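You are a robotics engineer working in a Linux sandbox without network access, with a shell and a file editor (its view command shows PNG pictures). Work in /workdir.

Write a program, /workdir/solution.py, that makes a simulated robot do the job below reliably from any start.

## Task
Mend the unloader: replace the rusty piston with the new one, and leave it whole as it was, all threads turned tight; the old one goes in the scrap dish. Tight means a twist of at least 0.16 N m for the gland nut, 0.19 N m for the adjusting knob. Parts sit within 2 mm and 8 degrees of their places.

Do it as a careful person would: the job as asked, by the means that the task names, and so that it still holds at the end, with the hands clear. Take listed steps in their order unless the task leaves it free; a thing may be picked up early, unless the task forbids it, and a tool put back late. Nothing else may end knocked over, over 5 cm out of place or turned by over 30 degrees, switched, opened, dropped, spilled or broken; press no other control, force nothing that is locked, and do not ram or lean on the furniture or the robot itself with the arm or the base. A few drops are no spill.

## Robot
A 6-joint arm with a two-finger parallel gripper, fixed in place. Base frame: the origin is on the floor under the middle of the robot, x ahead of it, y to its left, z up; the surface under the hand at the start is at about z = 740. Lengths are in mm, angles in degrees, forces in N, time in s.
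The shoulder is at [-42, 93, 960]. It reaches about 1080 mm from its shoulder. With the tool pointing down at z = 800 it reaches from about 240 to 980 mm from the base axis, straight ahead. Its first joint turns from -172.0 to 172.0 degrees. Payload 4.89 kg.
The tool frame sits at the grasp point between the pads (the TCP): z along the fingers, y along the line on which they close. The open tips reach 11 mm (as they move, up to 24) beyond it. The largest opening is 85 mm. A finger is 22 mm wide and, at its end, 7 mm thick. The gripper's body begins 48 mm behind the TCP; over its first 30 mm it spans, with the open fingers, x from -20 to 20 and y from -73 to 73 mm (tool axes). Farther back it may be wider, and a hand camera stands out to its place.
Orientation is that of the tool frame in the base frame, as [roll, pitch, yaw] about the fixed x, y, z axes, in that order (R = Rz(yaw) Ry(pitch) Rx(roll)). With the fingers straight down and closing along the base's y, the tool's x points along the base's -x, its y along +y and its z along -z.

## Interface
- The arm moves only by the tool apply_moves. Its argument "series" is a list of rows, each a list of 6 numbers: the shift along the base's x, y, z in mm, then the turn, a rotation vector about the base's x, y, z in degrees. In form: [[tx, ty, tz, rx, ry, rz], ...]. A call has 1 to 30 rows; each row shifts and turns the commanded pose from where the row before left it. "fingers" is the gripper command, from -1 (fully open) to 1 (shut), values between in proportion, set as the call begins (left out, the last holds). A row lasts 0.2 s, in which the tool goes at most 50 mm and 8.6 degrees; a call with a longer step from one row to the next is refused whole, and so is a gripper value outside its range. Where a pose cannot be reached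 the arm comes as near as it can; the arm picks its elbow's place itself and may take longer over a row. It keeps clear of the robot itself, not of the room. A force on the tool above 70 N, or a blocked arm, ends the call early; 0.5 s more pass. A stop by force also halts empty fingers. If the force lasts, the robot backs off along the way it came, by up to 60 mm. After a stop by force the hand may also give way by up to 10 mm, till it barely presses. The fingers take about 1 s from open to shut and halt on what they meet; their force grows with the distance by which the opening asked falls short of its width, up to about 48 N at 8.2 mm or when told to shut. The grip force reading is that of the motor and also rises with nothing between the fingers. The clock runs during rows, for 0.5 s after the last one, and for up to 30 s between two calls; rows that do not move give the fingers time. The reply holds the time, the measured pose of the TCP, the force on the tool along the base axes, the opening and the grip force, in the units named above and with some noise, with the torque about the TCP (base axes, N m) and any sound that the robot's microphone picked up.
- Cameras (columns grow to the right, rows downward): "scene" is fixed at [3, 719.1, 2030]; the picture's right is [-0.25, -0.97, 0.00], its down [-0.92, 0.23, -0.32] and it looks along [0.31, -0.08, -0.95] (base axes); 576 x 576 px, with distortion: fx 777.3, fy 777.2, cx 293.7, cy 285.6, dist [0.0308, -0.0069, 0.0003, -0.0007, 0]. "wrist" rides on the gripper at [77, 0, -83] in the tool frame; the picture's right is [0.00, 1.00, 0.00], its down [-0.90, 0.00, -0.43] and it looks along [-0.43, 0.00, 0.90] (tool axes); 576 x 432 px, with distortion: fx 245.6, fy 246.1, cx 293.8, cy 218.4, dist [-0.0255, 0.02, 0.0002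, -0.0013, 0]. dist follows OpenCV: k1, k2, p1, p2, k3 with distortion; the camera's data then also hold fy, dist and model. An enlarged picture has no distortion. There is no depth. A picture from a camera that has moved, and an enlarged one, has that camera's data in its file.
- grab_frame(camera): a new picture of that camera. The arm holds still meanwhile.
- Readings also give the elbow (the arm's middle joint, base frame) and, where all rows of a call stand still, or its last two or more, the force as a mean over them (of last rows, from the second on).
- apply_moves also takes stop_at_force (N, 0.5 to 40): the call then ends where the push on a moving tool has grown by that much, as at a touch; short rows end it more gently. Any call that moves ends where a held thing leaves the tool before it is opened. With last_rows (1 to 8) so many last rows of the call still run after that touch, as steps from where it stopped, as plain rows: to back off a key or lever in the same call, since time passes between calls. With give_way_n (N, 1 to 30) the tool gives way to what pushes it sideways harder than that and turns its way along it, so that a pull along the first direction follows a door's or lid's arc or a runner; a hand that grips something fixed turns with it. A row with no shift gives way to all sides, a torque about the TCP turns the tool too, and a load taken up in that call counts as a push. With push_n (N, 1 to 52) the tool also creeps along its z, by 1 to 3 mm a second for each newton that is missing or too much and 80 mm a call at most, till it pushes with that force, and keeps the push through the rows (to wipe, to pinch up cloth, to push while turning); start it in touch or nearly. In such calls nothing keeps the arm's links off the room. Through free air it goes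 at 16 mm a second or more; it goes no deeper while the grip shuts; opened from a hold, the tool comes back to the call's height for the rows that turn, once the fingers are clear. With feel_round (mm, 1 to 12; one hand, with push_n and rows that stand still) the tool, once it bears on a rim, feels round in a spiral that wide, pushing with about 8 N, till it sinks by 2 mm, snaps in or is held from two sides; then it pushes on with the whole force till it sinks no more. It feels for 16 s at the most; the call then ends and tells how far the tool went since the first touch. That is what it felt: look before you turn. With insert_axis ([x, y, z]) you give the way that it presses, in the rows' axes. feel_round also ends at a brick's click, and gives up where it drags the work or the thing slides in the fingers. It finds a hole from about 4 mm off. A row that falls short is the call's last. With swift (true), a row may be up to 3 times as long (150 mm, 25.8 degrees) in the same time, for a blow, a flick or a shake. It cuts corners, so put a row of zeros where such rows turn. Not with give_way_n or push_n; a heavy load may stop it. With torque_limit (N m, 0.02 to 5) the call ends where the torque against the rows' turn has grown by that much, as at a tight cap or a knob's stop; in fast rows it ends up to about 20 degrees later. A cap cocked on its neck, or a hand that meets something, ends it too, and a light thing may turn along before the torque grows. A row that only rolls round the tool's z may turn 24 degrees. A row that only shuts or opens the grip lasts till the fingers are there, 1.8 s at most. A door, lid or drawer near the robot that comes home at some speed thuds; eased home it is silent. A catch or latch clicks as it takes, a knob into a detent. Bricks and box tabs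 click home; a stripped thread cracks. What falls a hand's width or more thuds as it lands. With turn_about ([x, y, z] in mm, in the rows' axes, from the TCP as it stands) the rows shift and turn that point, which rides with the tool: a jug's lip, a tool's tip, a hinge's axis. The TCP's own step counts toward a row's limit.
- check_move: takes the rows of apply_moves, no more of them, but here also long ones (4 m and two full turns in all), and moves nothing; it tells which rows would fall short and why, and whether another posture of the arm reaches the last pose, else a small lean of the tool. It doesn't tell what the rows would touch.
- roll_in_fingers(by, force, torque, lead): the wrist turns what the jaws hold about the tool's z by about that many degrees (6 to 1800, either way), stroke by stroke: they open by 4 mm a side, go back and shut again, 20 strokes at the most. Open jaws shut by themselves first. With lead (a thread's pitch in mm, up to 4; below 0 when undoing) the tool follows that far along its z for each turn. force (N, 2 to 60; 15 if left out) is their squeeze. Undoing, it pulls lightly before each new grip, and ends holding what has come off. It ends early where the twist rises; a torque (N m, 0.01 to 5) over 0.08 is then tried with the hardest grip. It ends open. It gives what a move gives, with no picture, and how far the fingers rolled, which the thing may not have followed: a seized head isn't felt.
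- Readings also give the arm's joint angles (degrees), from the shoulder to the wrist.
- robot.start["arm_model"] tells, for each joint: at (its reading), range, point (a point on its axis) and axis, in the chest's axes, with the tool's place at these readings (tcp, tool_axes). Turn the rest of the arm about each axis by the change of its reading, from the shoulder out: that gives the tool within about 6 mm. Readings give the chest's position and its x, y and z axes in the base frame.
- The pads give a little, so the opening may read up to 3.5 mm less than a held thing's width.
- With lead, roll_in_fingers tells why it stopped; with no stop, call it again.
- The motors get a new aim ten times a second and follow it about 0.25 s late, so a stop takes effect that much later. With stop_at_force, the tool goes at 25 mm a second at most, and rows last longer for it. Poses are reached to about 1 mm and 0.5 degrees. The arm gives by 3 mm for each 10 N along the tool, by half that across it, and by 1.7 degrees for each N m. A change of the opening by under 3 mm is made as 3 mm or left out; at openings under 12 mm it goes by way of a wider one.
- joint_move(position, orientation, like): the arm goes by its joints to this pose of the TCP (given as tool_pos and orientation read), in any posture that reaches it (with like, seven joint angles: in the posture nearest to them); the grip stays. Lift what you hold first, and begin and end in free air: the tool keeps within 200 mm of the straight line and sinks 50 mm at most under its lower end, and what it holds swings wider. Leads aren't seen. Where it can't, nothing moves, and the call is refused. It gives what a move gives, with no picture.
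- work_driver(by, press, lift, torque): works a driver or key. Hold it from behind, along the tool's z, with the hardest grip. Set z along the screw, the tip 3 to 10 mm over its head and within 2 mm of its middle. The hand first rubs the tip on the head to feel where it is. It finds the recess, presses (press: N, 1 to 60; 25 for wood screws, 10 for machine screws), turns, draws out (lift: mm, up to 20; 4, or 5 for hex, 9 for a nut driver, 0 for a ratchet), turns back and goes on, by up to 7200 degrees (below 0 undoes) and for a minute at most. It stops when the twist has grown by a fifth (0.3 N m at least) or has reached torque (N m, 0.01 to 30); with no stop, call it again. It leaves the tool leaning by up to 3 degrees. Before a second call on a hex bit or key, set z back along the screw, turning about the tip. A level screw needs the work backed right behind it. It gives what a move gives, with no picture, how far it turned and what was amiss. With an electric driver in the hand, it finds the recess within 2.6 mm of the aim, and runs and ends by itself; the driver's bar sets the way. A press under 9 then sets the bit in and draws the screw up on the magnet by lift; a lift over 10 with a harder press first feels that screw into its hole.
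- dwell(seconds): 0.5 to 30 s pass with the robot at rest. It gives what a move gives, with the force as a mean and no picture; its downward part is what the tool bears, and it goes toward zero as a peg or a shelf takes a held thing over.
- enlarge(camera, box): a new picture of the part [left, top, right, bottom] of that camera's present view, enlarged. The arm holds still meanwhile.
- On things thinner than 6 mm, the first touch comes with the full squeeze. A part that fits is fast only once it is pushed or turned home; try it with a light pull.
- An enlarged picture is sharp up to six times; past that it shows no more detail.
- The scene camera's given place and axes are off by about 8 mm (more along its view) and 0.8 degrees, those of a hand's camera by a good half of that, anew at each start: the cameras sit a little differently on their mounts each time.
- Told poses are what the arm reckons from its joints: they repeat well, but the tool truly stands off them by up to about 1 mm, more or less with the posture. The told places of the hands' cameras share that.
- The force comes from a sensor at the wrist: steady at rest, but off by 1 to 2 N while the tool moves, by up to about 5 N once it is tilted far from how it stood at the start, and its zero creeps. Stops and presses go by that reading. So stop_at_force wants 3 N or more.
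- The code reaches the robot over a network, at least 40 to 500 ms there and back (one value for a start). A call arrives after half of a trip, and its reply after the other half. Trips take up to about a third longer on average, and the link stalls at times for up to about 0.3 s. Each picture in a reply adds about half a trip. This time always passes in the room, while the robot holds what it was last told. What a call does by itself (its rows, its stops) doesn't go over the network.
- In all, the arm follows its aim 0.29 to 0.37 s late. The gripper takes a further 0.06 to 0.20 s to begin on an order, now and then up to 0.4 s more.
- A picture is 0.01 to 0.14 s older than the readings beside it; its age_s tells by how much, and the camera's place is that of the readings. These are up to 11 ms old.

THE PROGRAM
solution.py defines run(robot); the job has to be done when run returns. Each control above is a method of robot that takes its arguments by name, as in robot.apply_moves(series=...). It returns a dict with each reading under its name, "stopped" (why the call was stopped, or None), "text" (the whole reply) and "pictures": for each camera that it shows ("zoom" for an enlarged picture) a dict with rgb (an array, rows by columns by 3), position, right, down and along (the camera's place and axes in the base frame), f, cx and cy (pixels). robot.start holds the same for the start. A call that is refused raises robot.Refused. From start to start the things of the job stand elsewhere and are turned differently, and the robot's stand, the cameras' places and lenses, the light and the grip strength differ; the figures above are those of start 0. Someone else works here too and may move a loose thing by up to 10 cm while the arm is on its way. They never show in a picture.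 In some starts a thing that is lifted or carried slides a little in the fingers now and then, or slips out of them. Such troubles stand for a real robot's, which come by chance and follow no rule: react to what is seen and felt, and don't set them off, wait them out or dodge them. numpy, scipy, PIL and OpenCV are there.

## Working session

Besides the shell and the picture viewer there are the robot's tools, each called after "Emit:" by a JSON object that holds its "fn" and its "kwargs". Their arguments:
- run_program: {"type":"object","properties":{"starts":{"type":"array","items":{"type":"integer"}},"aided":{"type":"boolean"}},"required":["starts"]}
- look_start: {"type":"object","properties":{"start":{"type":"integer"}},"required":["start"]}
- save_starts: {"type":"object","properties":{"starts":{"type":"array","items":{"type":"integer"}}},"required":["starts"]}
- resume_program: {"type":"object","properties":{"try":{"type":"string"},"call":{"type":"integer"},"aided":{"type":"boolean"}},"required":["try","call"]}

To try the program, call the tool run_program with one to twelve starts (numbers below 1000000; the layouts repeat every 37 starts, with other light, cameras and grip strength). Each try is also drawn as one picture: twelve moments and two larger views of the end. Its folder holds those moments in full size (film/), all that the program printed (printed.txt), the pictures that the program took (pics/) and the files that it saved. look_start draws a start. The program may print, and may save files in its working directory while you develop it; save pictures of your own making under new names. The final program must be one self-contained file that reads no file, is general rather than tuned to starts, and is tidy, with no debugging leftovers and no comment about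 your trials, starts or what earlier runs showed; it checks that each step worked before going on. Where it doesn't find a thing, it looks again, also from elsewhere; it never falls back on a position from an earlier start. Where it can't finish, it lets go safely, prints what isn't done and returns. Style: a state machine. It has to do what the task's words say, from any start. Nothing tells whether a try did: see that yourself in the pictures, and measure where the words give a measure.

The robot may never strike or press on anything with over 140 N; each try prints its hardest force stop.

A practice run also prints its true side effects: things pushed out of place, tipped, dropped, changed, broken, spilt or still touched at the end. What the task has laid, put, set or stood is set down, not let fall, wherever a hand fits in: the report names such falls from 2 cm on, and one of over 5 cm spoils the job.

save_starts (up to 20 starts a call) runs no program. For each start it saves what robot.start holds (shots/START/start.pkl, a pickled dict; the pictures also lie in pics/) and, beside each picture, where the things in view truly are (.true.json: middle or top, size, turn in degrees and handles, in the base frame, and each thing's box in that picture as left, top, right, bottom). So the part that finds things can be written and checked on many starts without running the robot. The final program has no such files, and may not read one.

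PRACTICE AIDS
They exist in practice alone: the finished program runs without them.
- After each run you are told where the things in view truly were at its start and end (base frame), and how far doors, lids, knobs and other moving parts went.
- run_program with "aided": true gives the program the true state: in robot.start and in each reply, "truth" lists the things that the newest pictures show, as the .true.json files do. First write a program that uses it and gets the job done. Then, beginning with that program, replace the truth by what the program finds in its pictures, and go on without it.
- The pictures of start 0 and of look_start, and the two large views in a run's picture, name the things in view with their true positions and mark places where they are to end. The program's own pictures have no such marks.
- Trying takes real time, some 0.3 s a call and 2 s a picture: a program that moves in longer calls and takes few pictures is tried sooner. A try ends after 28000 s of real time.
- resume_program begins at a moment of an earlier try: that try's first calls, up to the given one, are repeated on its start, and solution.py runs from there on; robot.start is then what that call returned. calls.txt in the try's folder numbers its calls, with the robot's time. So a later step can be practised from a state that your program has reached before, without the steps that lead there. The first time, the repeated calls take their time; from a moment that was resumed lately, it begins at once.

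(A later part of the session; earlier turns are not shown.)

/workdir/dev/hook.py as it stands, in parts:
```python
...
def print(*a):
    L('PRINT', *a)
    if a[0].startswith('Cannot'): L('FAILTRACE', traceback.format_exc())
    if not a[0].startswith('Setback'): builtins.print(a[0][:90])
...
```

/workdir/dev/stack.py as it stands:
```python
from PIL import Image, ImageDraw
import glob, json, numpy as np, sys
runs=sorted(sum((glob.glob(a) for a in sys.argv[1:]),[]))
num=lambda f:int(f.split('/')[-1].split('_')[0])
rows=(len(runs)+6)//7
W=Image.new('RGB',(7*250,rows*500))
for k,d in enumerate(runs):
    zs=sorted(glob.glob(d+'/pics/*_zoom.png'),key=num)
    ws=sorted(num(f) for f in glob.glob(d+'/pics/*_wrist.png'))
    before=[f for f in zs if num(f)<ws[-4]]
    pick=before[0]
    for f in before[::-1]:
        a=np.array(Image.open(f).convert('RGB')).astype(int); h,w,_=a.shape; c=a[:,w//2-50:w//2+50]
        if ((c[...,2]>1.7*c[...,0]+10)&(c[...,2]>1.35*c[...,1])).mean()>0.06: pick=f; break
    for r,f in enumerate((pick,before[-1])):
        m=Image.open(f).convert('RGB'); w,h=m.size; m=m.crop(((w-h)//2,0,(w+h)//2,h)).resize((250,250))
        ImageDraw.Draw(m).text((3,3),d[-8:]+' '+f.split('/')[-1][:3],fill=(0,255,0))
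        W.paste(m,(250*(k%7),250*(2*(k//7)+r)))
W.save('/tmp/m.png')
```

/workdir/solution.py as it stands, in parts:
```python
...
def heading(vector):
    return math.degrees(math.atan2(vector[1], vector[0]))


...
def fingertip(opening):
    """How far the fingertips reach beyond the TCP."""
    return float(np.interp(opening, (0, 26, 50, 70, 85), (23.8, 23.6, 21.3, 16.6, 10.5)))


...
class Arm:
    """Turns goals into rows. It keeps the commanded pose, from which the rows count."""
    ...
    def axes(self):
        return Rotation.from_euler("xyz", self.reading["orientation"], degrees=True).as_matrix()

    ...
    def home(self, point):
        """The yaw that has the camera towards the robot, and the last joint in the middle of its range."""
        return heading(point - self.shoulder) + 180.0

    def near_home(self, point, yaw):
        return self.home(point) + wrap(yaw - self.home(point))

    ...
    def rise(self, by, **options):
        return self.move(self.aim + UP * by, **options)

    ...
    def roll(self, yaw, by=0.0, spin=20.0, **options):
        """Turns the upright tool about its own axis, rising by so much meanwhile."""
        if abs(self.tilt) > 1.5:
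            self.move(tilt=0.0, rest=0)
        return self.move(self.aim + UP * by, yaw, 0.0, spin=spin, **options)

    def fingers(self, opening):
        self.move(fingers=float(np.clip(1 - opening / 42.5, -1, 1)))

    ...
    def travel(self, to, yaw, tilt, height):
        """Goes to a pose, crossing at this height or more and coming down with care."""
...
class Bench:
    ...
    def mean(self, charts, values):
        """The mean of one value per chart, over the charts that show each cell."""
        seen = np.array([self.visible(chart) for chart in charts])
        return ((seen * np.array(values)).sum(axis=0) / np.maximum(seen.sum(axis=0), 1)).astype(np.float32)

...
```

View /tmp/m.png

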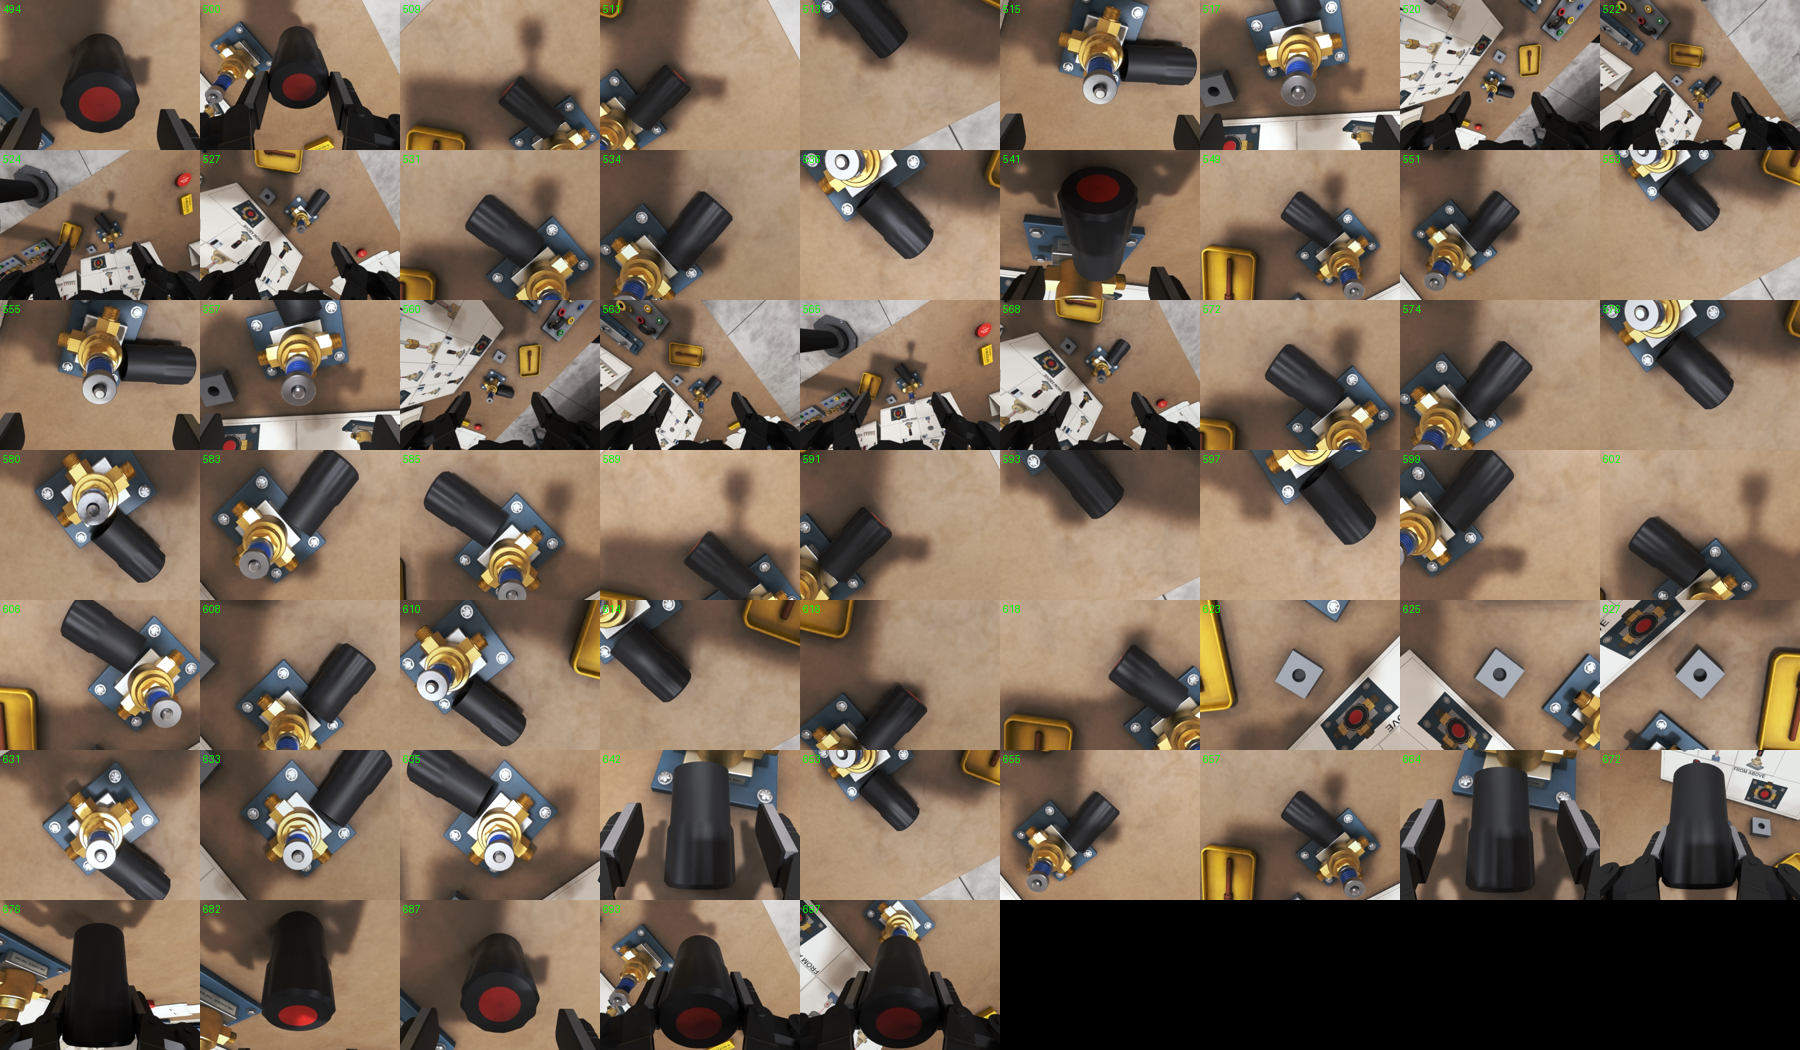

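Emit:
{"fn": "run_program", "kwargs": {"starts": [234,235,236,237,238,239,240,241,242,243,244,245]}}

```text
start 234: the program ran to its end; ended at 1088 s after 505 calls; force stops 0; side effects: none; picture: runs/044_start234/film.png
truly, at the start (base frame, mm): new piston middle [545.0, -545.0, 790.0], turned 180.0 degrees; adjusting knob middle [680.0, -505.0, 853.0], turned 180.0 degrees; scrap top [508.0, -367.0, 744.0], turned -78.0 degrees; swivel castor middle [336.0, -439.0, 790.0], turned 180.0 degrees; quick coupler middle [247.0, -439.0, 775.0], turned 180.0 degrees; quick coupler middle [201.0, -439.0, 775.0], turned 180.0 degrees; height spacer middle [293.0, -439.0, 764.0], turned 180.0 degrees; spray bar middle [145.0, -572.0, 777.0], turned 180.0 degrees; yellow nozzle middle [293.0, -391.0, 757.0], turned 180.0 degrees; jet strainer middle [247.0, -391.0, 756.0], turned 180.0 degrees; jet strainer middle [201.0, -391.0, 756.0], turned 180.0 degrees; green nozzle middle [339.0, -391.0, 757.0], turned 180.0 degrees; broom leaflet middle [145.0, -754.0, 873.0], turned 180.0 degrees; scrap dish middle [508.0, -367.0, 752.0], turned -78.0 degrees
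truly, at the end (base frame, mm): adjusting knob middle [680.0, -505.0, 853.0], turned 75.0 degrees; rusty piston middle [506.0, -368.0, 750.0], turned -165.0 degrees; scrap top [508.0, -367.0, 744.0], turned -78.0 degrees; scrap dish middle [508.0, -367.0, 752.0], turned -78.0 degrees; swivel castor middle [336.0, -439.0, 790.0], turned 180.0 degrees; green nozzle middle [339.0, -391.0, 757.0], turned 180.0 degrees; yellow nozzle middle [293.0, -391.0, 757.0], turned 180.0 degrees; height spacer middle [293.0, -439.0, 764.0], turned 180.0 degrees; quick coupler middle [247.0, -439.0, 775.0], turned 180.0 degrees; jet strainer middle [247.0, -391.0, 756.0], turned 180.0 degrees; quick coupler middle [201.0, -439.0, 775.0], turned 180.0 degrees; jet strainer middle [201.0, -391.0, 756.0], turned 180.0 degrees
truly, parts that move: service kit box right front ear turns from 90 (shut) to 0 (open) degrees: -0 at the start, -0 to -0 on the way, -0 at the end; service kit box right side turns from 90 (shut) to 0 (open) degrees: 0 at the start, 0 to 0 on the way, 0 at the end; service kit box right back ear turns from 90 (shut) to 0 (open) degrees: 0 at the start, 0 to 0 on the way, 0 at the end
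The unloader is mended.

start 235: the program ran to its end; ended at 1292 s after 543 calls; force stops 0; side effects: none; picture: runs/044_start235/film.png
truly, at the start (base frame, mm): new piston middle [545.0, -545.0, 790.0], turned 180.0 degrees; adjusting knob middle [680.0, -505.0, 853.0], turned 180.0 degrees; scrap top [579.0, -365.0, 744.0], turned -150.0 degrees; swivel castor middle [336.0, -439.0, 790.0], turned -180.0 degrees; green nozzle middle [339.0, -391.0, 757.0], turned -180.0 degrees; scrap dish middle [579.0, -365.0, 752.0], turned -150.0 degrees; height spacer middle [293.0, -439.0, 764.0], turned -180.0 degrees; yellow nozzle middle [293.0, -391.0, 757.0], turned -180.0 degrees
truly, at the end (base frame, mm): adjusting knob middle [680.0, -505.0, 853.0], turned 112.0 degrees; rusty piston middle [579.0, -364.0, 750.0], turned -57.0 degrees; scrap top [579.0, -365.0, 744.0], turned -150.0 degrees; scrap dish middle [579.0, -365.0, 752.0], turned -150.0 degrees; swivel castor middle [336.0, -439.0, 790.0], turned -180.0 degrees; green nozzle middle [339.0, -391.0, 757.0], turned -180.0 degrees; yellow nozzle middle [293.0, -391.0, 757.0], turned -180.0 degrees; height spacer middle [293.0, -439.0, 764.0], turned -180.0 degrees; quick coupler middle [247.0, -439.0, 775.0], turned -180.0 degrees
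truly, parts that move: service kit box right front ear turns from 90 (shut) to 0 (open) degrees: -0 at the start, -0 to -0 on the way, -0 at the end; service kit box right side turns from 90 (shut) to 0 (open) degrees: 0 at the start, 0 to 0 on the way, 0 at the end; service kit box right back ear turns from 90 (shut) to 0 (open) degrees: 0 at the start, 0 to 0 on the way, 0 at the end
Setback in PICK: the adjusting knob is not where it was.
The unloader is mended.

start 236: the program ran to its end; ended at 1125 s after 503 calls; force stops 0; side effects: none; picture: runs/044_start236/film.png
truly, at the start (base frame, mm): new piston middle [595.0, -545.0, 790.0], turned 180.0 degrees; adjusting knob middle [730.0, -505.0, 853.0], turned 180.0 degrees; scrap top [578.0, -373.0, 744.0], turned -179.0 degrees; quick coupler middle [251.0, -439.0, 775.0], turned 180.0 degrees; quick coupler middle [297.0, -439.0, 775.0], turned 180.0 degrees; swivel castor middle [386.0, -439.0, 790.0], turned 180.0 degrees; jet strainer middle [251.0, -391.0, 756.0], turned 180.0 degrees; jet strainer middle [297.0, -391.0, 756.0], turned 180.0 degrees; yellow nozzle middle [343.0, -391.0, 757.0], turned 180.0 degrees; height spacer middle [343.0, -439.0, 764.0], turned 180.0 degrees; green nozzle middle [389.0, -391.0, 757.0], turned 180.0 degrees; spray bar middle [195.0, -572.0, 777.0], turned 180.0 degrees; scrap dish middle [578.0, -373.0, 752.0], turned -179.0 degrees; broom leaflet middle [195.0, -754.0, 873.0], turned 180.0 degrees
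truly, at the end (base frame, mm): adjusting knob middle [730.0, -505.0, 853.0], turned 74.0 degrees; rusty piston middle [579.0, -373.0, 750.0], turned -84.0 degrees; scrap top [578.0, -373.0, 744.0], turned -179.0 degrees; scrap dish middle [578.0, -373.0, 752.0], turned -179.0 degrees; swivel castor middle [386.0, -439.0, 790.0], turned 180.0 degrees; green nozzle middle [389.0, -391.0, 757.0], turned 180.0 degrees; yellow nozzle middle [343.0, -391.0, 757.0], turned 180.0 degrees; height spacer middle [343.0, -439.0, 764.0], turned 180.0 degrees; quick coupler middle [297.0, -439.0, 775.0], turned 180.0 degrees; jet strainer middle [297.0, -391.0, 756.0], turned 180.0 degrees; quick coupler middle [251.0, -439.0, 775.0], turned 180.0 degrees
truly, parts that move: service kit box right front ear turns from 90 (shut) to 0 (open) degrees: -0 at the start, -0 to -0 on the way, -0 at the end; service kit box right side turns from 90 (shut) to 0 (open) degrees: 0 at the start, 0 to 0 on the way, 0 at the end
The unloader is mended.

start 237: the program ran to its end; ended at 1017 s after 511 calls; force stops 0; side effects: none; picture: runs/044_start237/film.png
truly, at the start (base frame, mm): new piston middle [595.0, -595.0, 790.0], turned 180.0 degrees; adjusting knob middle [730.0, -555.0, 853.0], turned 180.0 degrees; scrap top [639.0, -388.0, 744.0], turned 149.0 degrees; spray bar middle [195.0, -622.0, 777.0], turned 180.0 degrees; quick coupler middle [251.0, -489.0, 775.0], turned 180.0 degrees; broom leaflet middle [195.0, -804.0, 873.0], turned 180.0 degrees; quick coupler middle [297.0, -489.0, 775.0], turned 180.0 degrees; swivel castor middle [386.0, -489.0, 790.0], turned 180.0 degrees; height spacer middle [343.0, -489.0, 764.0], turned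 180.0 degrees; jet strainer middle [251.0, -441.0, 756.0], turned 180.0 degrees; jet strainer middle [297.0, -441.0, 756.0], turned 180.0 degrees; yellow nozzle middle [343.0, -441.0, 757.0], turned 180.0 degrees; green nozzle middle [389.0, -441.0, 757.0], turned 180.0 degrees
truly, at the end (base frame, mm): adjusting knob middle [730.0, -555.0, 853.0], turned 76.0 degrees; rusty piston middle [639.0, -390.0, 750.0], turned -117.0 degrees; scrap top [639.0, -388.0, 744.0], turned 149.0 degrees; scrap dish middle [639.0, -388.0, 752.0], turned 149.0 degrees; swivel castor middle [386.0, -489.0, 790.0], turned 180.0 degrees; green nozzle middle [389.0, -441.0, 757.0], turned 180.0 degrees; yellow nozzle middle [343.0, -441.0, 757.0], turned 180.0 degrees; height spacer middle [343.0, -489.0, 764.0], turned 180.0 degrees; jet strainer middle [297.0, -441.0, 756.0], turned 180.0 degrees; quick coupler middle [297.0, -489.0, 775.0], turned 180.0 degrees; quick coupler middle [251.0, -489.0, 775.0], turned 180.0 degrees
truly, parts that move: service kit box right front ear turns from 90 (shut) to 0 (open) degrees: -0 at the start, -0 to -0 on the way, -0 at the end; service kit box right side turns from 90 (shut) to 0 (open) degrees: 0 at the start, 0 to 0 on the way, 0 at the end
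The unloader is mended.

start 238: the program ran to its end; ended at 1242 s after 515 calls; force stops 0; side effects: none; picture: runs/044_start238/film.png
truly, at the start (base frame, mm): new piston middle [495.0, 595.0, 790.0], turned -90.0 degrees; adjusting knob middle [455.0, 730.0, 853.0], turned -90.0 degrees; scrap top [312.0, 702.0, 744.0], turned 84.0 degrees; swivel castor middle [389.0, 386.0, 790.0], turned -90.0 degrees; quick coupler middle [389.0, 297.0, 775.0], turned -90.0 degrees; quick coupler middle [389.0, 251.0, 775.0], turned -90.0 degrees; height spacer middle [389.0, 343.0, 764.0], turned -90.0 degrees; jet strainer middle [341.0, 297.0, 756.0], turned -90.0 degrees; yellow nozzle middle [341.0, 343.0, 757.0], turned -90.0 degrees; jet strainer middle [341.0, 251.0, 756.0], turned -90.0 degrees; green nozzle middle [341.0, 389.0, 757.0], turned -90.0 degrees; spray bar middle [522.0, 195.0, 777.0], turned -90.0 degrees; broom leaflet middle [704.0, 195.0, 873.0], turned -90.0 degrees
truly, at the end (base frame, mm): adjusting knob middle [455.0, 730.0, 853.0], turned 42.0 degrees; rusty piston middle [313.0, 704.0, 750.0], turned -2.0 degrees; scrap top [312.0, 702.0, 744.0], turned 84.0 degrees; swivel castor middle [389.0, 386.0, 790.0], turned -90.0 degrees; scrap dish middle [312.0, 702.0, 752.0], turned 84.0 degrees; green nozzle middle [341.0, 389.0, 757.0], turned -90.0 degrees; yellow nozzle middle [341.0, 343.0, 757.0], turned -90.0 degrees; height spacer middle [389.0, 343.0, 764.0], turned -90.0 degrees
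The unloader is mended.

start 239: the program ran to its end; ended at 1096 s after 501 calls; force stops 0; side effects: none; picture: runs/044_start239/film.png
truly, at the start (base frame, mm): new piston middle [545.0, -545.0, 790.0], turned 180.0 degrees; adjusting knob middle [680.0, -505.0, 853.0], turned 180.0 degrees; scrap top [494.0, -442.0, 744.0], turned 36.0 degrees; spray bar middle [145.0, -572.0, 777.0], turned -180.0 degrees; broom leaflet middle [145.0, -754.0, 873.0], turned 180.0 degrees; quick coupler middle [201.0, -439.0, 775.0], turned 180.0 degrees; quick coupler middle [247.0, -439.0, 775.0], turned -180.0 degrees; swivel castor middle [336.0, -439.0, 790.0], turned -180.0 degrees; height spacer middle [293.0, -439.0, 764.0], turned -180.0 degrees; jet strainer middle [201.0, -391.0, 756.0], turned 180.0 degrees; jet strainer middle [247.0, -391.0, 756.0], turned 180.0 degrees; yellow nozzle middle [293.0, -391.0, 757.0], turned -180.0 degrees; green nozzle middle [339.0, -391.0, 757.0], turned -180.0 degrees; scrap dish middle [494.0, -442.0, 752.0], turned 36.0 degrees
truly, at the end (base frame, mm): adjusting knob middle [680.0, -505.0, 853.0], turned 76.0 degrees; rusty piston middle [495.0, -442.0, 750.0], turned -51.0 degrees; scrap top [494.0, -442.0, 744.0], turned 36.0 degrees; swivel castor middle [336.0, -439.0, 790.0], turned -180.0 degrees; scrap dish middle [494.0, -442.0, 752.0], turned 36.0 degrees; green nozzle middle [339.0, -391.0, 757.0], turned -180.0 degrees; height spacer middle [293.0, -439.0, 764.0], turned -180.0 degrees; yellow nozzle middle [293.0, -391.0, 757.0], turned -180.0 degrees; quick coupler middle [247.0, -439.0, 775.0], turned -180.0 degrees; jet strainer middle [247.0, -391.0, 756.0], turned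 180.0 degrees; quick coupler middle [201.0, -439.0, 775.0], turned 180.0 degrees; jet strainer middle [201.0, -391.0, 756.0], turned 180.0 degrees; valve leaflet middle [708.0, -713.0, 873.0], turned -174.0 degrees
truly, parts that move: service kit box right front ear turns from 90 (shut) to 0 (open) degrees: -0 at the start, -0 to -0 on the way, -0 at the end; service kit box right side turns from 90 (shut) to 0 (open) degrees: 0 at the start, 0 to 0 on the way, 0 at the end; service kit box right back ear turns from 90 (shut) to 0 (open) degrees: 0 at the start, 0 to 0 on the way, 0 at the end; service kit box right lid wing turns from 90 (shut) to 0 (open) degrees: 0 at the start, 0 to 0 on the way, 0 at the end
The unloader is mended.

start 240: the program ran to its end; ended at 1137 s after 516 calls; force stops 0; side effects: none; picture: runs/044_start240/film.png
truly, at the start (base frame, mm): new piston middle [495.0, 545.0, 790.0], turned -90.0 degrees; adjusting knob middle [455.0, 680.0, 853.0], turned -90.0 degrees; scrap top [319.0, 550.0, 744.0], turned -107.0 degrees; scrap dish middle [319.0, 550.0, 752.0], turned -107.0 degrees
truly, at the end (base frame, mm): adjusting knob middle [455.0, 680.0, 853.0], turned 43.0 degrees; rusty piston middle [319.0, 551.0, 750.0], turned -14.0 degrees; scrap top [319.0, 550.0, 744.0], turned -107.0 degrees; scrap dish middle [319.0, 550.0, 752.0], turned -107.0 degrees; swivel castor middle [389.0, 336.0, 790.0], turned -90.0 degrees; green nozzle middle [341.0, 339.0, 757.0], turned -90.0 degrees
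truly, parts that move: service kit box right front ear turns from 90 (shut) to 0 (open) degrees: -0 at the start, -0 to -0 on the way, -0 at the end; service kit box right side turns from 90 (shut) to 0 (open) degrees: 0 at the start, 0 to 0 on the way, 0 at the end
The unloader is mended.

start 241: the program ran to its end; ended at 1199 s after 544 calls; force stops 0; side effects: none; picture: runs/044_start241/film.png
truly, at the start (base frame, mm): new piston middle [495.0, 595.0, 790.0], turned -90.0 degrees; adjusting knob middle [455.0, 730.0, 853.0], turned -90.0 degrees; scrap top [447.0, 513.0, 744.0], turned -176.0 degrees; swivel castor middle [389.0, 386.0, 790.0], turned -90.0 degrees; green nozzle middle [341.0, 389.0, 757.0], turned -90.0 degrees; yellow nozzle middle [341.0, 343.0, 757.0], turned -90.0 degrees; height spacer middle [389.0, 343.0, 764.0], turned -90.0 degrees; scrap dish middle [447.0, 513.0, 752.0], turned -176.0 degrees; quick coupler middle [389.0, 297.0, 775.0], turned -90.0 degrees; jet strainer middle [341.0, 297.0, 756.0], turned -90.0 degrees; quick coupler middle [389.0, 251.0, 775.0], turned -90.0 degrees; jet strainer middle [341.0, 251.0, 756.0], turned -90.0 degrees
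truly, at the end (base frame, mm): adjusting knob middle [455.0, 730.0, 853.0], turned 166.0 degrees; rusty piston middle [447.0, 508.0, 750.0], turned 148.0 degrees; scrap top [447.0, 513.0, 744.0], turned -176.0 degrees; swivel castor middle [389.0, 386.0, 790.0], turned -90.0 degrees; scrap dish middle [447.0, 513.0, 752.0], turned -176.0 degrees; green nozzle middle [341.0, 389.0, 757.0], turned -90.0 degrees; height spacer middle [389.0, 343.0, 764.0], turned -90.0 degrees; quick coupler middle [389.0, 297.0, 775.0], turned -90.0 degrees; yellow nozzle middle [341.0, 343.0, 757.0], turned -90.0 degrees; spray bar middle [522.0, 195.0, 777.0], turned -90.0 degrees
Setback in PICK: the gland nut is not where it was.
The unloader is mended.

start 242: the program ran to its end; ended at 1269 s after 574 calls; force stops 0; side effects: none; picture: runs/044_start242/film.png
truly, at the start (base frame, mm): new piston middle [595.0, -545.0, 790.0], turned 180.0 degrees; adjusting knob middle [730.0, -505.0, 853.0], turned 180.0 degrees; scrap top [581.0, -389.0, 744.0], turned 172.0 degrees
truly, at the end (base frame, mm): adjusting knob middle [730.0, -505.0, 853.0], turned -47.0 degrees; rusty piston middle [581.0, -389.0, 750.0], turned -96.0 degrees; scrap top [581.0, -389.0, 744.0], turned 172.0 degrees; swivel castor middle [386.0, -439.0, 790.0], turned -180.0 degrees; scrap dish middle [581.0, -389.0, 752.0], turned 172.0 degrees; green nozzle middle [389.0, -391.0, 757.0], turned -180.0 degrees; yellow nozzle middle [343.0, -391.0, 757.0], turned -180.0 degrees; height spacer middle [343.0, -439.0, 764.0], turned -180.0 degrees; quick coupler middle [297.0, -439.0, 775.0], turned -180.0 degrees; jet strainer middle [297.0, -391.0, 756.0], turned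 180.0 degrees; quick coupler middle [251.0, -439.0, 775.0], turned 180.0 degrees; jet strainer middle [251.0, -391.0, 756.0], turned 180.0 degrees
truly, parts that move: service kit box right front ear turns from 90 (shut) to 0 (open) degrees: -0 at the start, -0 to -0 on the way, -0 at the end; service kit box right side turns from 90 (shut) to 0 (open) degrees: 0 at the start, 0 to 0 on the way, 0 at the end; service kit box right back ear turns from 90 (shut) to 0 (open) degrees: 0 at the start, 0 to 0 on the way, 0 at the end
Setback in PICK: the lower washer is not where it was.
Setback in LIFT: it slipped out of the fingers.
The unloader is mended.

start 243: the program ran to its end; ended at 1060 s after 519 calls; force stops 0; side effects: none; picture: runs/044_start243/film.png
truly, at the start (base frame, mm): new piston middle [495.0, 645.0, 790.0], turned -90.0 degrees; adjusting knob middle [455.0, 780.0, 853.0], turned -90.0 degrees; scrap top [307.0, 598.0, 744.0], turned -70.0 degrees; quick coupler middle [389.0, 347.0, 775.0], turned -90.0 degrees; quick coupler middle [389.0, 301.0, 775.0], turned -90.0 degrees; swivel castor middle [389.0, 436.0, 790.0], turned -90.0 degrees; height spacer middle [389.0, 393.0, 764.0], turned -90.0 degrees; jet strainer middle [341.0, 347.0, 756.0], turned -90.0 degrees; jet strainer middle [341.0, 301.0, 756.0], turned -90.0 degrees; yellow nozzle middle [341.0, 393.0, 757.0], turned -90.0 degrees; green nozzle middle [341.0, 439.0, 757.0], turned -90.0 degrees; spray bar middle [522.0, 245.0, 777.0], turned -90.0 degrees; scrap dish middle [307.0, 598.0, 752.0], turned -70.0 degrees; broom leaflet middle [704.0, 245.0, 873.0], turned -90.0 degrees
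truly, at the end (base frame, mm): adjusting knob middle [455.0, 780.0, 853.0], turned 43.0 degrees; rusty piston middle [309.0, 595.0, 750.0], turned 25.0 degrees; scrap top [307.0, 598.0, 744.0], turned -70.0 degrees; swivel castor middle [389.0, 436.0, 790.0], turned -90.0 degrees; scrap dish middle [307.0, 598.0, 752.0], turned -70.0 degrees; green nozzle middle [341.0, 439.0, 757.0], turned -90.0 degrees; yellow nozzle middle [341.0, 393.0, 757.0], turned -90.0 degrees; height spacer middle [389.0, 393.0, 764.0], turned -90.0 degrees; quick coupler middle [389.0, 347.0, 775.0], turned -90.0 degrees; jet strainer middle [341.0, 347.0, 756.0], turned -90.0 degrees; quick coupler middle [389.0, 301.0, 775.0], turned -90.0 degrees; jet strainer middle [341.0, 301.0, 756.0], turned -90.0 degrees
The unloader is mended.

start 244: the program ran to its end; ended at 1092 s after 518 calls; force stops 0; side effects: none; picture: runs/044_start244/film.png
truly, at the start (base frame, mm): new piston middle [545.0, -645.0, 790.0], turned 180.0 degrees; adjusting knob middle [680.0, -605.0, 853.0], turned 180.0 degrees; scrap top [622.0, -443.0, 744.0], turned 166.0 degrees; quick coupler middle [201.0, -539.0, 775.0], turned 180.0 degrees; jet strainer middle [201.0, -491.0, 756.0], turned 180.0 degrees; quick coupler middle [247.0, -539.0, 775.0], turned -180.0 degrees; jet strainer middle [247.0, -491.0, 756.0], turned 180.0 degrees; yellow nozzle middle [293.0, -491.0, 757.0], turned -180.0 degrees; swivel castor middle [336.0, -539.0, 790.0], turned -180.0 degrees; height spacer middle [293.0, -539.0, 764.0], turned -180.0 degrees; green nozzle middle [339.0, -491.0, 757.0], turned -180.0 degrees; spray bar middle [145.0, -672.0, 777.0], turned -180.0 degrees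; broom leaflet middle [145.0, -854.0, 873.0], turned 180.0 degrees
truly, at the end (base frame, mm): adjusting knob middle [680.0, -605.0, 853.0], turned -51.0 degrees; rusty piston middle [624.0, -443.0, 750.0], turned -102.0 degrees; scrap top [622.0, -443.0, 744.0], turned 166.0 degrees; scrap dish middle [622.0, -443.0, 752.0], turned 166.0 degrees; swivel castor middle [336.0, -539.0, 790.0], turned -180.0 degrees; green nozzle middle [339.0, -491.0, 757.0], turned -180.0 degrees; yellow nozzle middle [293.0, -491.0, 757.0], turned -180.0 degrees; height spacer middle [293.0, -539.0, 764.0], turned -180.0 degrees; jet strainer middle [247.0, -491.0, 756.0], turned 180.0 degrees; quick coupler middle [247.0, -539.0, 775.0], turned -180.0 degrees
The unloader is mended.

start 245: the program ran to its end; ended at 1092 s after 511 calls; force stops 0; side effects: none; picture: runs/044_start245/film.png
truly, at the start (base frame, mm): new piston middle [495.0, 645.0, 790.0], turned -90.0 degrees; adjusting knob middle [455.0, 780.0, 853.0], turned -90.0 degrees; scrap top [350.0, 613.0, 744.0], turned -52.0 degrees; quick coupler middle [389.0, 301.0, 775.0], turned -90.0 degrees; quick coupler middle [389.0, 347.0, 775.0], turned -90.0 degrees; spray bar middle [522.0, 245.0, 777.0], turned -90.0 degrees; swivel castor middle [389.0, 436.0, 790.0], turned -90.0 degrees; jet strainer middle [341.0, 301.0, 756.0], turned -90.0 degrees; height spacer middle [389.0, 393.0, 764.0], turned -90.0 degrees; jet strainer middle [341.0, 347.0, 756.0], turned -90.0 degrees; broom leaflet middle [704.0, 245.0, 873.0], turned -90.0 degrees; yellow nozzle middle [341.0, 393.0, 757.0], turned -90.0 degrees; green nozzle middle [341.0, 439.0, 757.0], turned -90.0 degrees
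truly, at the end (base frame, mm): adjusting knob middle [455.0, 780.0, 853.0], turned 161.0 degrees; rusty piston middle [351.0, 612.0, 750.0], turned 43.0 degrees; scrap top [350.0, 613.0, 744.0], turned -52.0 degrees; swivel castor middle [389.0, 436.0, 790.0], turned -90.0 degrees; green nozzle middle [341.0, 439.0, 757.0], turned -90.0 degrees; scrap dish middle [350.0, 613.0, 752.0], turned -52.0 degrees; yellow nozzle middle [341.0, 393.0, 757.0], turned -90.0 degrees; height spacer middle [389.0, 393.0, 764.0], turned -90.0 degrees; quick coupler middle [389.0, 347.0, 775.0], turned -90.0 degrees; jet strainer middle [341.0, 347.0, 756.0], turned -90.0 degrees; quick coupler middle [389.0, 301.0, 775.0], turned -90.0 degrees; jet strainer middle [341.0, 301.0, 756.0], turned -90.0 degrees
truly, parts that move: service kit box right side turns from 90 (shut) to 0 (open) degrees: 0 at the start, 0 to 0 on the way, 0 at the end; service kit box right back ear turns from 90 (shut) to 0 (open) degrees: 0 at the start, 0 to 0 on the way, 0 at the end
The unloader is mended.
```

```bash
cd /workdir && python3 dev/stack.py 'runs/044_start*'; grep -n "def twist" -A36 src/40_job.py; tail -3 runs/044_start245/calls.txt; grep -n "Part(" src/15_parts.py; grep -n "def make_parts" -A32 src/15_parts.py
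```

```text
890:    def twist(self):
891-        """The torque against tightening, as a mean of two readings at rest."""
892-        first = self.arm.reading["torque"][2]
893-        self.arm.move()
894-        return (first + self.arm.reading["torque"][2]) / 2
895-
896-    def tighten(self):
897-        """Screws the part down until it resists, then draws it up to its torque in small steps."""
898-        arm, site, part = self.arm, self.site, self.part
899-        home, left = arm.home(site.valve), part.thread
900-        grip = part.grip + fingertip(part.width) - part.bite
901-        arm.load, part.trail = None, ()
902-        arm.rise(-1.0, rest=0)
903-        for _ in range(math.ceil(part.thread / PITCH * 1.5) + 4):
904-            stroke = 60 * int((arm.yaw - home + 125) / 60)
905-            start = arm.yaw
906-            if stroke > 0 and not arm.roll(start - stroke, -PITCH * stroke / 360, spin=10.0, rest=0, torque_limit=0.1):
907-                for _ in range(18):
908-                    arm.roll(arm.yaw - 2)
909-                    if self.twist() > part.twist:
910-                        if left - PITCH * (start - arm.yaw) / 360 > 1.2 * PITCH:
911-                            raise Setback(f"the {part.name} came tight too early")
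912-                        self.release(site.level_z(max(STEM_TOP, part.seat + part.shape.height)))
913-                        return self.check_seat()
914-            left = max(left - PITCH * (start - arm.yaw) / 360, 0.0)
915-            arm.fingers(2 * part.shape.radius + 12)
916-            arm.roll(arm.yaw + 60 * int((home + 160 - arm.yaw) / 60))
917-            arm.move(site.on_axis(part.seat + left + grip), rest=0)
918-            self.grip()
919-        raise Setback(f"the {part.name} did not come tight")
920-
921-    # -- the end
922-
923-    def inspect(self):
924-        """A last look at the dish."""
925-        site = self.site
926-        site.dish = site.bench.find_dish(site.survey_views()) or site.dish
509 1056.7 s enlarge
510 1088.0 s apply_moves
511 1091.6 s apply_moves
91:        return Part(name, Shape(9, ((0.2, 8.8, 12.9),), bore=5.1), GREY, 0.24, width=26, grip=4.5, bite=3,
97:        return Part(name, rod, colour, 0.18, width=9, grip=77, bite=12, seat=55, rim=BODY_TOP, plain=0.31, slack=slack)
100:    knob = Part("adjusting knob", barrel, BLACK, 0.15, width=50, grip=68, bite=25,
102:    spring = Part("valve spring", Shape(30, ((1.8, 28.4, 10.6),), coil=True), BLUE, 0.19, width=22, grip=15, bite=11,
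104:    nut = Part("gland nut", Shape(19, ((0, 5.6, 7.4), (5.6, 19, 15.5)), bore=4.85, hexagon=1), BRASS, 0.22,
88:def make_parts():
89-    """The parts over the piston in the order in which they come off, the rusty piston and the new one."""
90-    def washer(name, seat):
91-        return Part(name, Shape(9, ((0.2, 8.8, 12.9),), bore=5.1), GREY, 0.24, width=26, grip=4.5, bite=3,
92-                    seat=seat, rim=STEM_TOP, reversible=True)
93-
94-    def piston(name, colour, slack):
95-        seals = tuple((height, 7.6) for height in (5.3, 7.5, 13.3, 15.5))
96-        rod = Shape(95, ((0.3, 20.2, 7.5), (20.2, 93.8, 4.5)), rings=((95, 2.9),), bands=seals)
97-        return Part(name, rod, colour, 0.18, width=9, grip=77, bite=12, seat=55, rim=BODY_TOP, plain=0.31, slack=slack)
98-
99-    barrel = Shape(86, ((0.5, 50, 23.2), (50, 83.4, 24.8)), rings=((86 + DISC_PROUD, DISC_RADIUS),))
100-    knob = Part("adjusting knob", barrel, BLACK, 0.15, width=50, grip=68, bite=25,
101-                seat=70, rim=BODY_TOP, plain=0.2, play=1.0, thread=6.0, twist=0.28)
102-    spring = Part("valve spring", Shape(30, ((1.8, 28.4, 10.6),), coil=True), BLUE, 0.19, width=22, grip=15, bite=11,
103-                  seat=105, rim=STEM_TOP, reversible=True)
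104-    nut = Part("gland nut", Shape(19, ((0, 5.6, 7.4), (5.6, 19, 15.5)), bore=4.85, hexagon=1), BRASS, 0.22,
105-               width=27, grip=12, bite=5, seat=77, rim=STEM_TOP, thread=4.5, twist=0.24)
106-    return ([knob, washer("top washer", 135), spring, washer("lower washer", 96), nut],
107-            piston("rusty piston", RUSTY, 45), piston("new piston", BRIGHT, 30))
```

View /tmp/m.png

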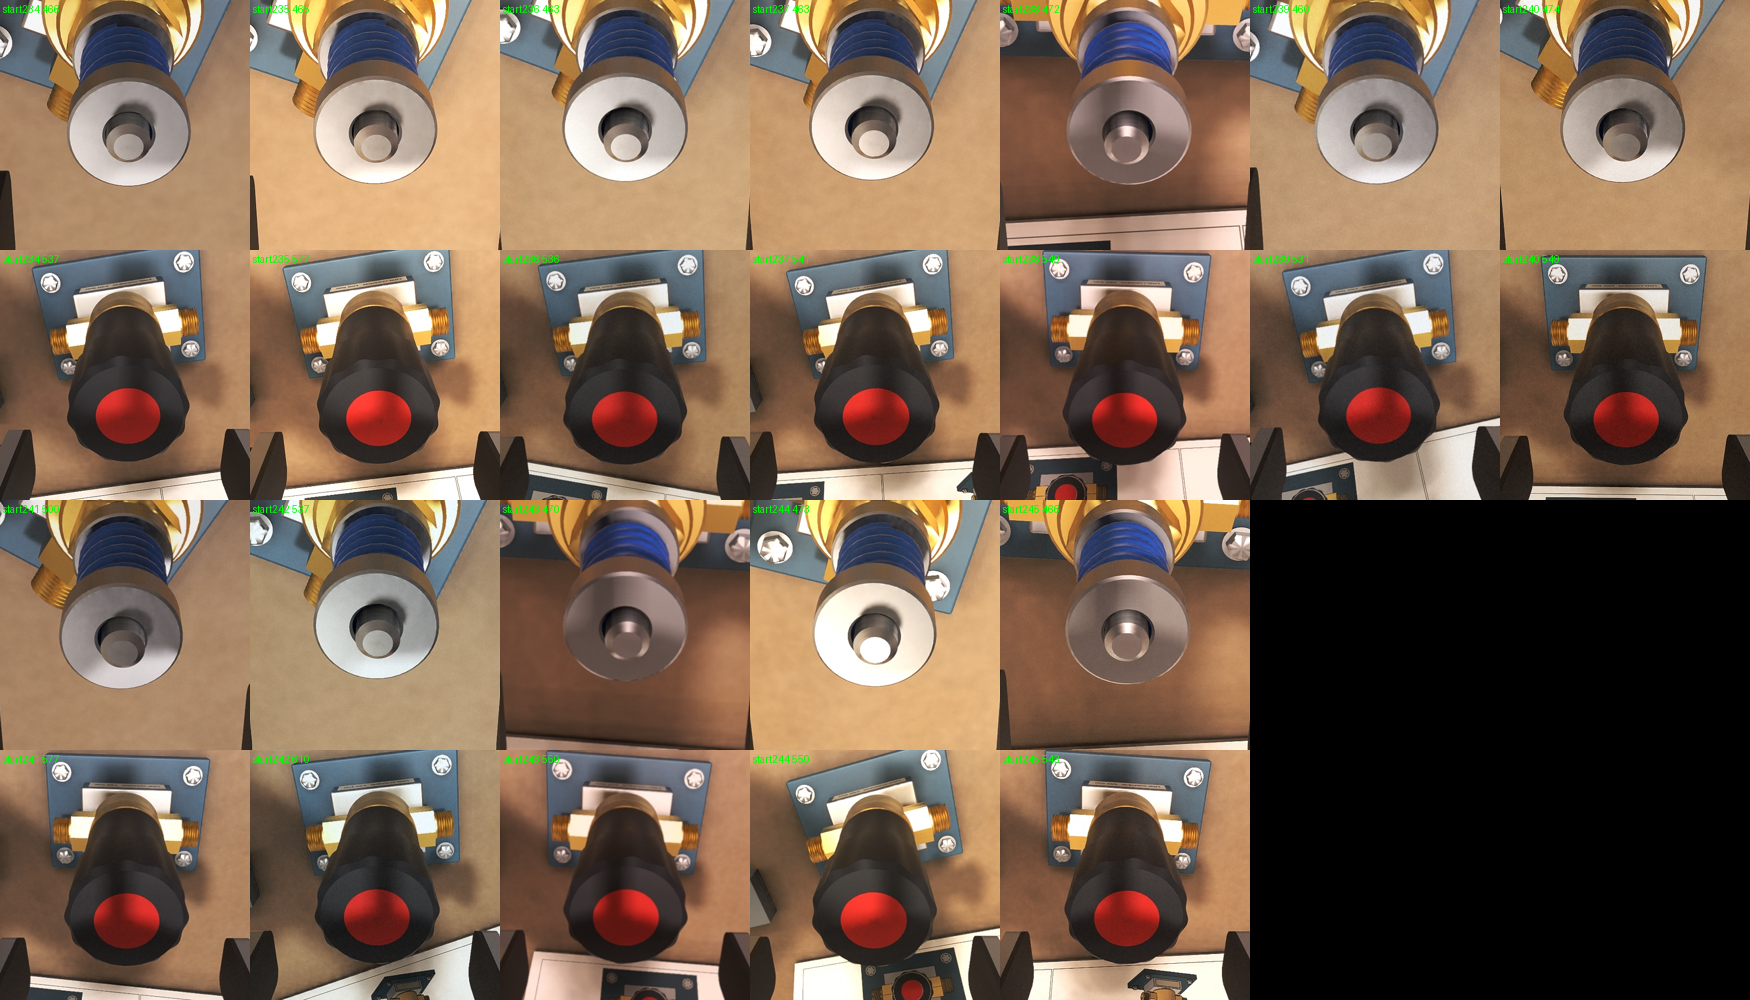

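```bash
cd /workdir && cp dev/final_042.py solution.py && cat >> solution.py <<'E'


def run(robot):
    class R:
        def __init__(s): s.__dict__["r"] = robot
        def __getattr__(s, k): return getattr(robot, k)
    arm = Arm.__new__(Arm)
    arm.robot, arm.reading = robot, robot.start
    arm.shoulder = np.array([-42., 93, 960]); arm.aim, arm.aim_axes = arm.position, arm.axes
    arm.yaw, arm.tilt, arm.load = arm.near_home(arm.aim, heading(arm.axes[:, 0])), 0.0, None
    p = np.array([455., 780, 740 + 70 + 68 + fingertip(50) - 25])
    arm.fingers(70)
    arm.travel(p, arm.home(p), 0.0, 960)
    zero = np.mean([robot.dwell(seconds=0.5)["torque"][2] for _ in range(4)])
    arm.fingers(40)
    for i in range(12):
        t = np.mean([robot.dwell(seconds=0.5)["torque"][2] for _ in range(3)]) - zero
        print(i, "deg: twist %.3f" % t)
        if t > 0.2: break
        arm.roll(arm.yaw - 0.7)
    arm.fingers(70); arm.rise(60)
E
```

```text
(no output)
```

Emit:
{"fn": "resume_program", "kwargs": {"try": "044_start245", "call": 511}}

```text
start 245: the program ran to its end; ended at 1118 s after 17 calls; force stops 0; side effects: none; picture: runs/045_start245/film.png
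truly, at the start (base frame, mm): new piston middle [495.0, 645.0, 790.0], turned -90.0 degrees; adjusting knob middle [455.0, 780.0, 853.0], turned -90.0 degrees; scrap top [350.0, 613.0, 744.0], turned -52.0 degrees; quick coupler middle [389.0, 301.0, 775.0], turned -90.0 degrees; quick coupler middle [389.0, 347.0, 775.0], turned -90.0 degrees; spray bar middle [522.0, 245.0, 777.0], turned -90.0 degrees; swivel castor middle [389.0, 436.0, 790.0], turned -90.0 degrees; jet strainer middle [341.0, 301.0, 756.0], turned -90.0 degrees; height spacer middle [389.0, 393.0, 764.0], turned -90.0 degrees; jet strainer middle [341.0, 347.0, 756.0], turned -90.0 degrees; broom leaflet middle [704.0, 245.0, 873.0], turned -90.0 degrees; yellow nozzle middle [341.0, 393.0, 757.0], turned -90.0 degrees; green nozzle middle [341.0, 439.0, 757.0], turned -90.0 degrees
truly, at the end (base frame, mm): adjusting knob middle [455.0, 780.0, 853.0], turned 161.0 degrees; rusty piston middle [351.0, 612.0, 750.0], turned 43.0 degrees; scrap top [350.0, 613.0, 744.0], turned -52.0 degrees; valve leaflet middle [697.0, 733.0, 873.0], turned -83.0 degrees; scrap dish middle [350.0, 613.0, 752.0], turned -52.0 degrees; swivel castor middle [389.0, 436.0, 790.0], turned -90.0 degrees; green nozzle middle [341.0, 439.0, 757.0], turned -90.0 degrees; nozzle pack middle [485.0, 1145.0, 749.0], turned 0.0 degrees; grease tin middle [375.0, 1145.0, 749.0], turned -90.0 degrees; height spacer middle [389.0, 393.0, 764.0], turned -90.0 degrees; yellow nozzle middle [341.0, 393.0, 757.0], turned -90.0 degrees
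0 deg: twist -0.005
1 deg: twist 0.278
```

```bash
cd /workdir && cp dev/final_042.py solution.py && cmp solution.py runs/044_start245/solution.py && echo restored
```

```text
restored
```

```bash
cd /workdir && cat > solution.py <<'E'
def run(robot):
    print(robot.start["text"])
    robot.grab_frame(camera="wrist")
    robot.grab_frame(camera="scene")
E
```

```text
(no output)
```

Emit:
{"fn": "resume_program", "kwargs": {"try": "043_start227", "call": 588}}

```text
start 227: the program ran to its end; ended at 1458 s after 2 calls; force stops 0; side effects: ul washer is still touched; picture: runs/046_start227/film.png
truly, at the start (base frame, mm): new piston middle [495.0, -595.0, 790.0], turned 180.0 degrees; adjusting knob middle [630.0, -555.0, 853.0], turned 180.0 degrees; scrap top [442.0, -467.0, 744.0], turned -142.0 degrees; swivel castor middle [286.0, -489.0, 790.0], turned -180.0 degrees; green nozzle middle [289.0, -441.0, 757.0], turned -180.0 degrees; yellow nozzle middle [243.0, -441.0, 757.0], turned -180.0 degrees; scrap dish middle [442.0, -467.0, 752.0], turned -142.0 degrees; jet strainer middle [197.0, -441.0, 756.0], turned 180.0 degrees; height spacer middle [243.0, -489.0, 764.0], turned -180.0 degrees; quick coupler middle [197.0, -489.0, 775.0], turned -180.0 degrees; jet strainer middle [151.0, -441.0, 756.0], turned 180.0 degrees; quick coupler middle [151.0, -489.0, 775.0], turned 180.0 degrees
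truly, at the end (base frame, mm): new piston middle [631.0, -555.0, 843.0], turned -170.0 degrees; spring washer middle [630.0, -555.0, 841.0], turned -165.0 degrees; valve spring middle [630.0, -555.0, 860.0], turned -180.0 degrees; spring washer middle [632.0, -554.0, 880.0], turned -180.0 degrees; gland nut middle [630.0, -555.0, 827.0], turned 171.0 degrees; adjusting knob middle [635.0, -480.0, 770.0], turned 15.0 degrees; rusty piston middle [442.0, -465.0, 750.0], turned -46.0 degrees; scrap top [442.0, -467.0, 744.0], turned -142.0 degrees; valve leaflet middle [579.0, -770.0, 873.0], turned 170.0 degrees; scrap dish middle [442.0, -467.0, 752.0], turned -142.0 degrees; swivel castor middle [286.0, -489.0, 790.0], turned -180.0 degrees; green nozzle middle [289.0, -441.0, 757.0], turned -180.0 degrees; height spacer middle [243.0, -489.0, 764.0], turned -180.0 degrees; yellow nozzle middle [243.0, -441.0, 757.0], turned -180.0 degrees
truly, parts that move: service kit box right front ear turns from 90 (shut) to 0 (open) degrees: -0 at the start, -0 to -0 on the way, -0 at the end; service kit box right side turns from 90 (shut) to 0 (open) degrees: 0 at the start, 0 to 0 on the way, 0 at the end; service kit box right back ear turns from 90 (shut) to 0 (open) degrees: 0 at the start, 0 to 0 on the way, 0 at the end; service kit box right lid wing turns from 90 (shut) to 0 (open) degrees: 0 at the start, 0 to 0 on the way, 0 at the end; service kit box front wall turns from 90 (shut) to 0 (open) degrees: -0 at the start, -0 to -0 on the way, -0 at the end; service kit box inner wall turns from 90 (shut) to 0 (open) degrees: 0 at the start, 0 to 0 on the way, 0 at the end; service kit box back wall turns from 90 (shut) to 0 (open) degrees: -0 at the start, -0 to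 -0 on the way, -0 at the end
time: 1457.6
tool_pos: [645.6, -543.2, 846.5]
orientation: [179.6, 19.9, -80.3]
contact_force: [-1.6, -0.8, 1.3]
torque: [-0.02, -0.11, -0.05]
gripper_width: 66.0
gripper_force: 0.5
joint angles: [-55.0, 61.5, 0.0, 37.0, 80.1, 82.0, -156.0]
elbow: [280.0, -302.0, 1162.9]
joints allow a turn about the tool's z of: [330.0, -20.0]
chest position: [0.3, -0.0, 960.0]
chest axes: [[1.0, 0.0, 0.0001], [0.0, 1.0, 0.0], [-0.0001, 0.0, 1.0]]
stopped in row 21: the force on the tool changed by as much as was asked; the commanded pose now lies on the row's line, as far along as the tool got
```

```bash
cd /workdir && cp dev/final_042.py solution.py && cmp solution.py runs/044_start245/solution.py && echo restored; grep -n -i "open(\|truth\|pickle\|imwrite\|\.save\|debug\|todo\|trial\|earlier run\|start [0-9]" solution.py; grep -n "print(\|^import\|^from" solution.py; sed -n 1,22p solution.py; python3 - <<'E'
from PIL import Image
import glob
fs=sorted(glob.glob('runs/046_start227/pics/*.png'))[-2:]
W=Image.new('RGB',(1152,576)); x=0
for f in fs: W.paste(Image.open(f).convert('RGB'),(x,0)); x+=576
W.save('/tmp/m.png')
E
```

```text
restored
5:import copy
6:import itertools
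7:import math
8:from dataclasses import dataclass
9:from enum import Enum, auto
10:from typing import NamedTuple
12:import cv2
13:import numpy as np
14:from scipy.optimize import least_squares, minimize
15:from scipy.spatial.transform import Rotation
1194:                print(f"Cannot go on: {failure}.")
1196:        print("Not done: " + "; ".join(map(str, self.steps)) + "." if self.steps else "The unloader is mended.")
1200:        print(f"Setback in {state.name}: {setback}.")
"""Mends the unloader valve: strips it, scraps the rusty piston, fits the new one and rebuilds it.

Lengths are in mm and angles in degrees. Heights of the valve's parts count from the bench top.
"""
import copy
import itertools
import math
from dataclasses import dataclass
from enum import Enum, auto
from typing import NamedTuple

import cv2
import numpy as np
from scipy.optimize import least_squares, minimize
from scipy.spatial.transform import Rotation

UP = np.array([0.0, 0.0, 1.0])


# ---------------------------------------------------------------------------------- geometry

def wrap(angle):
```

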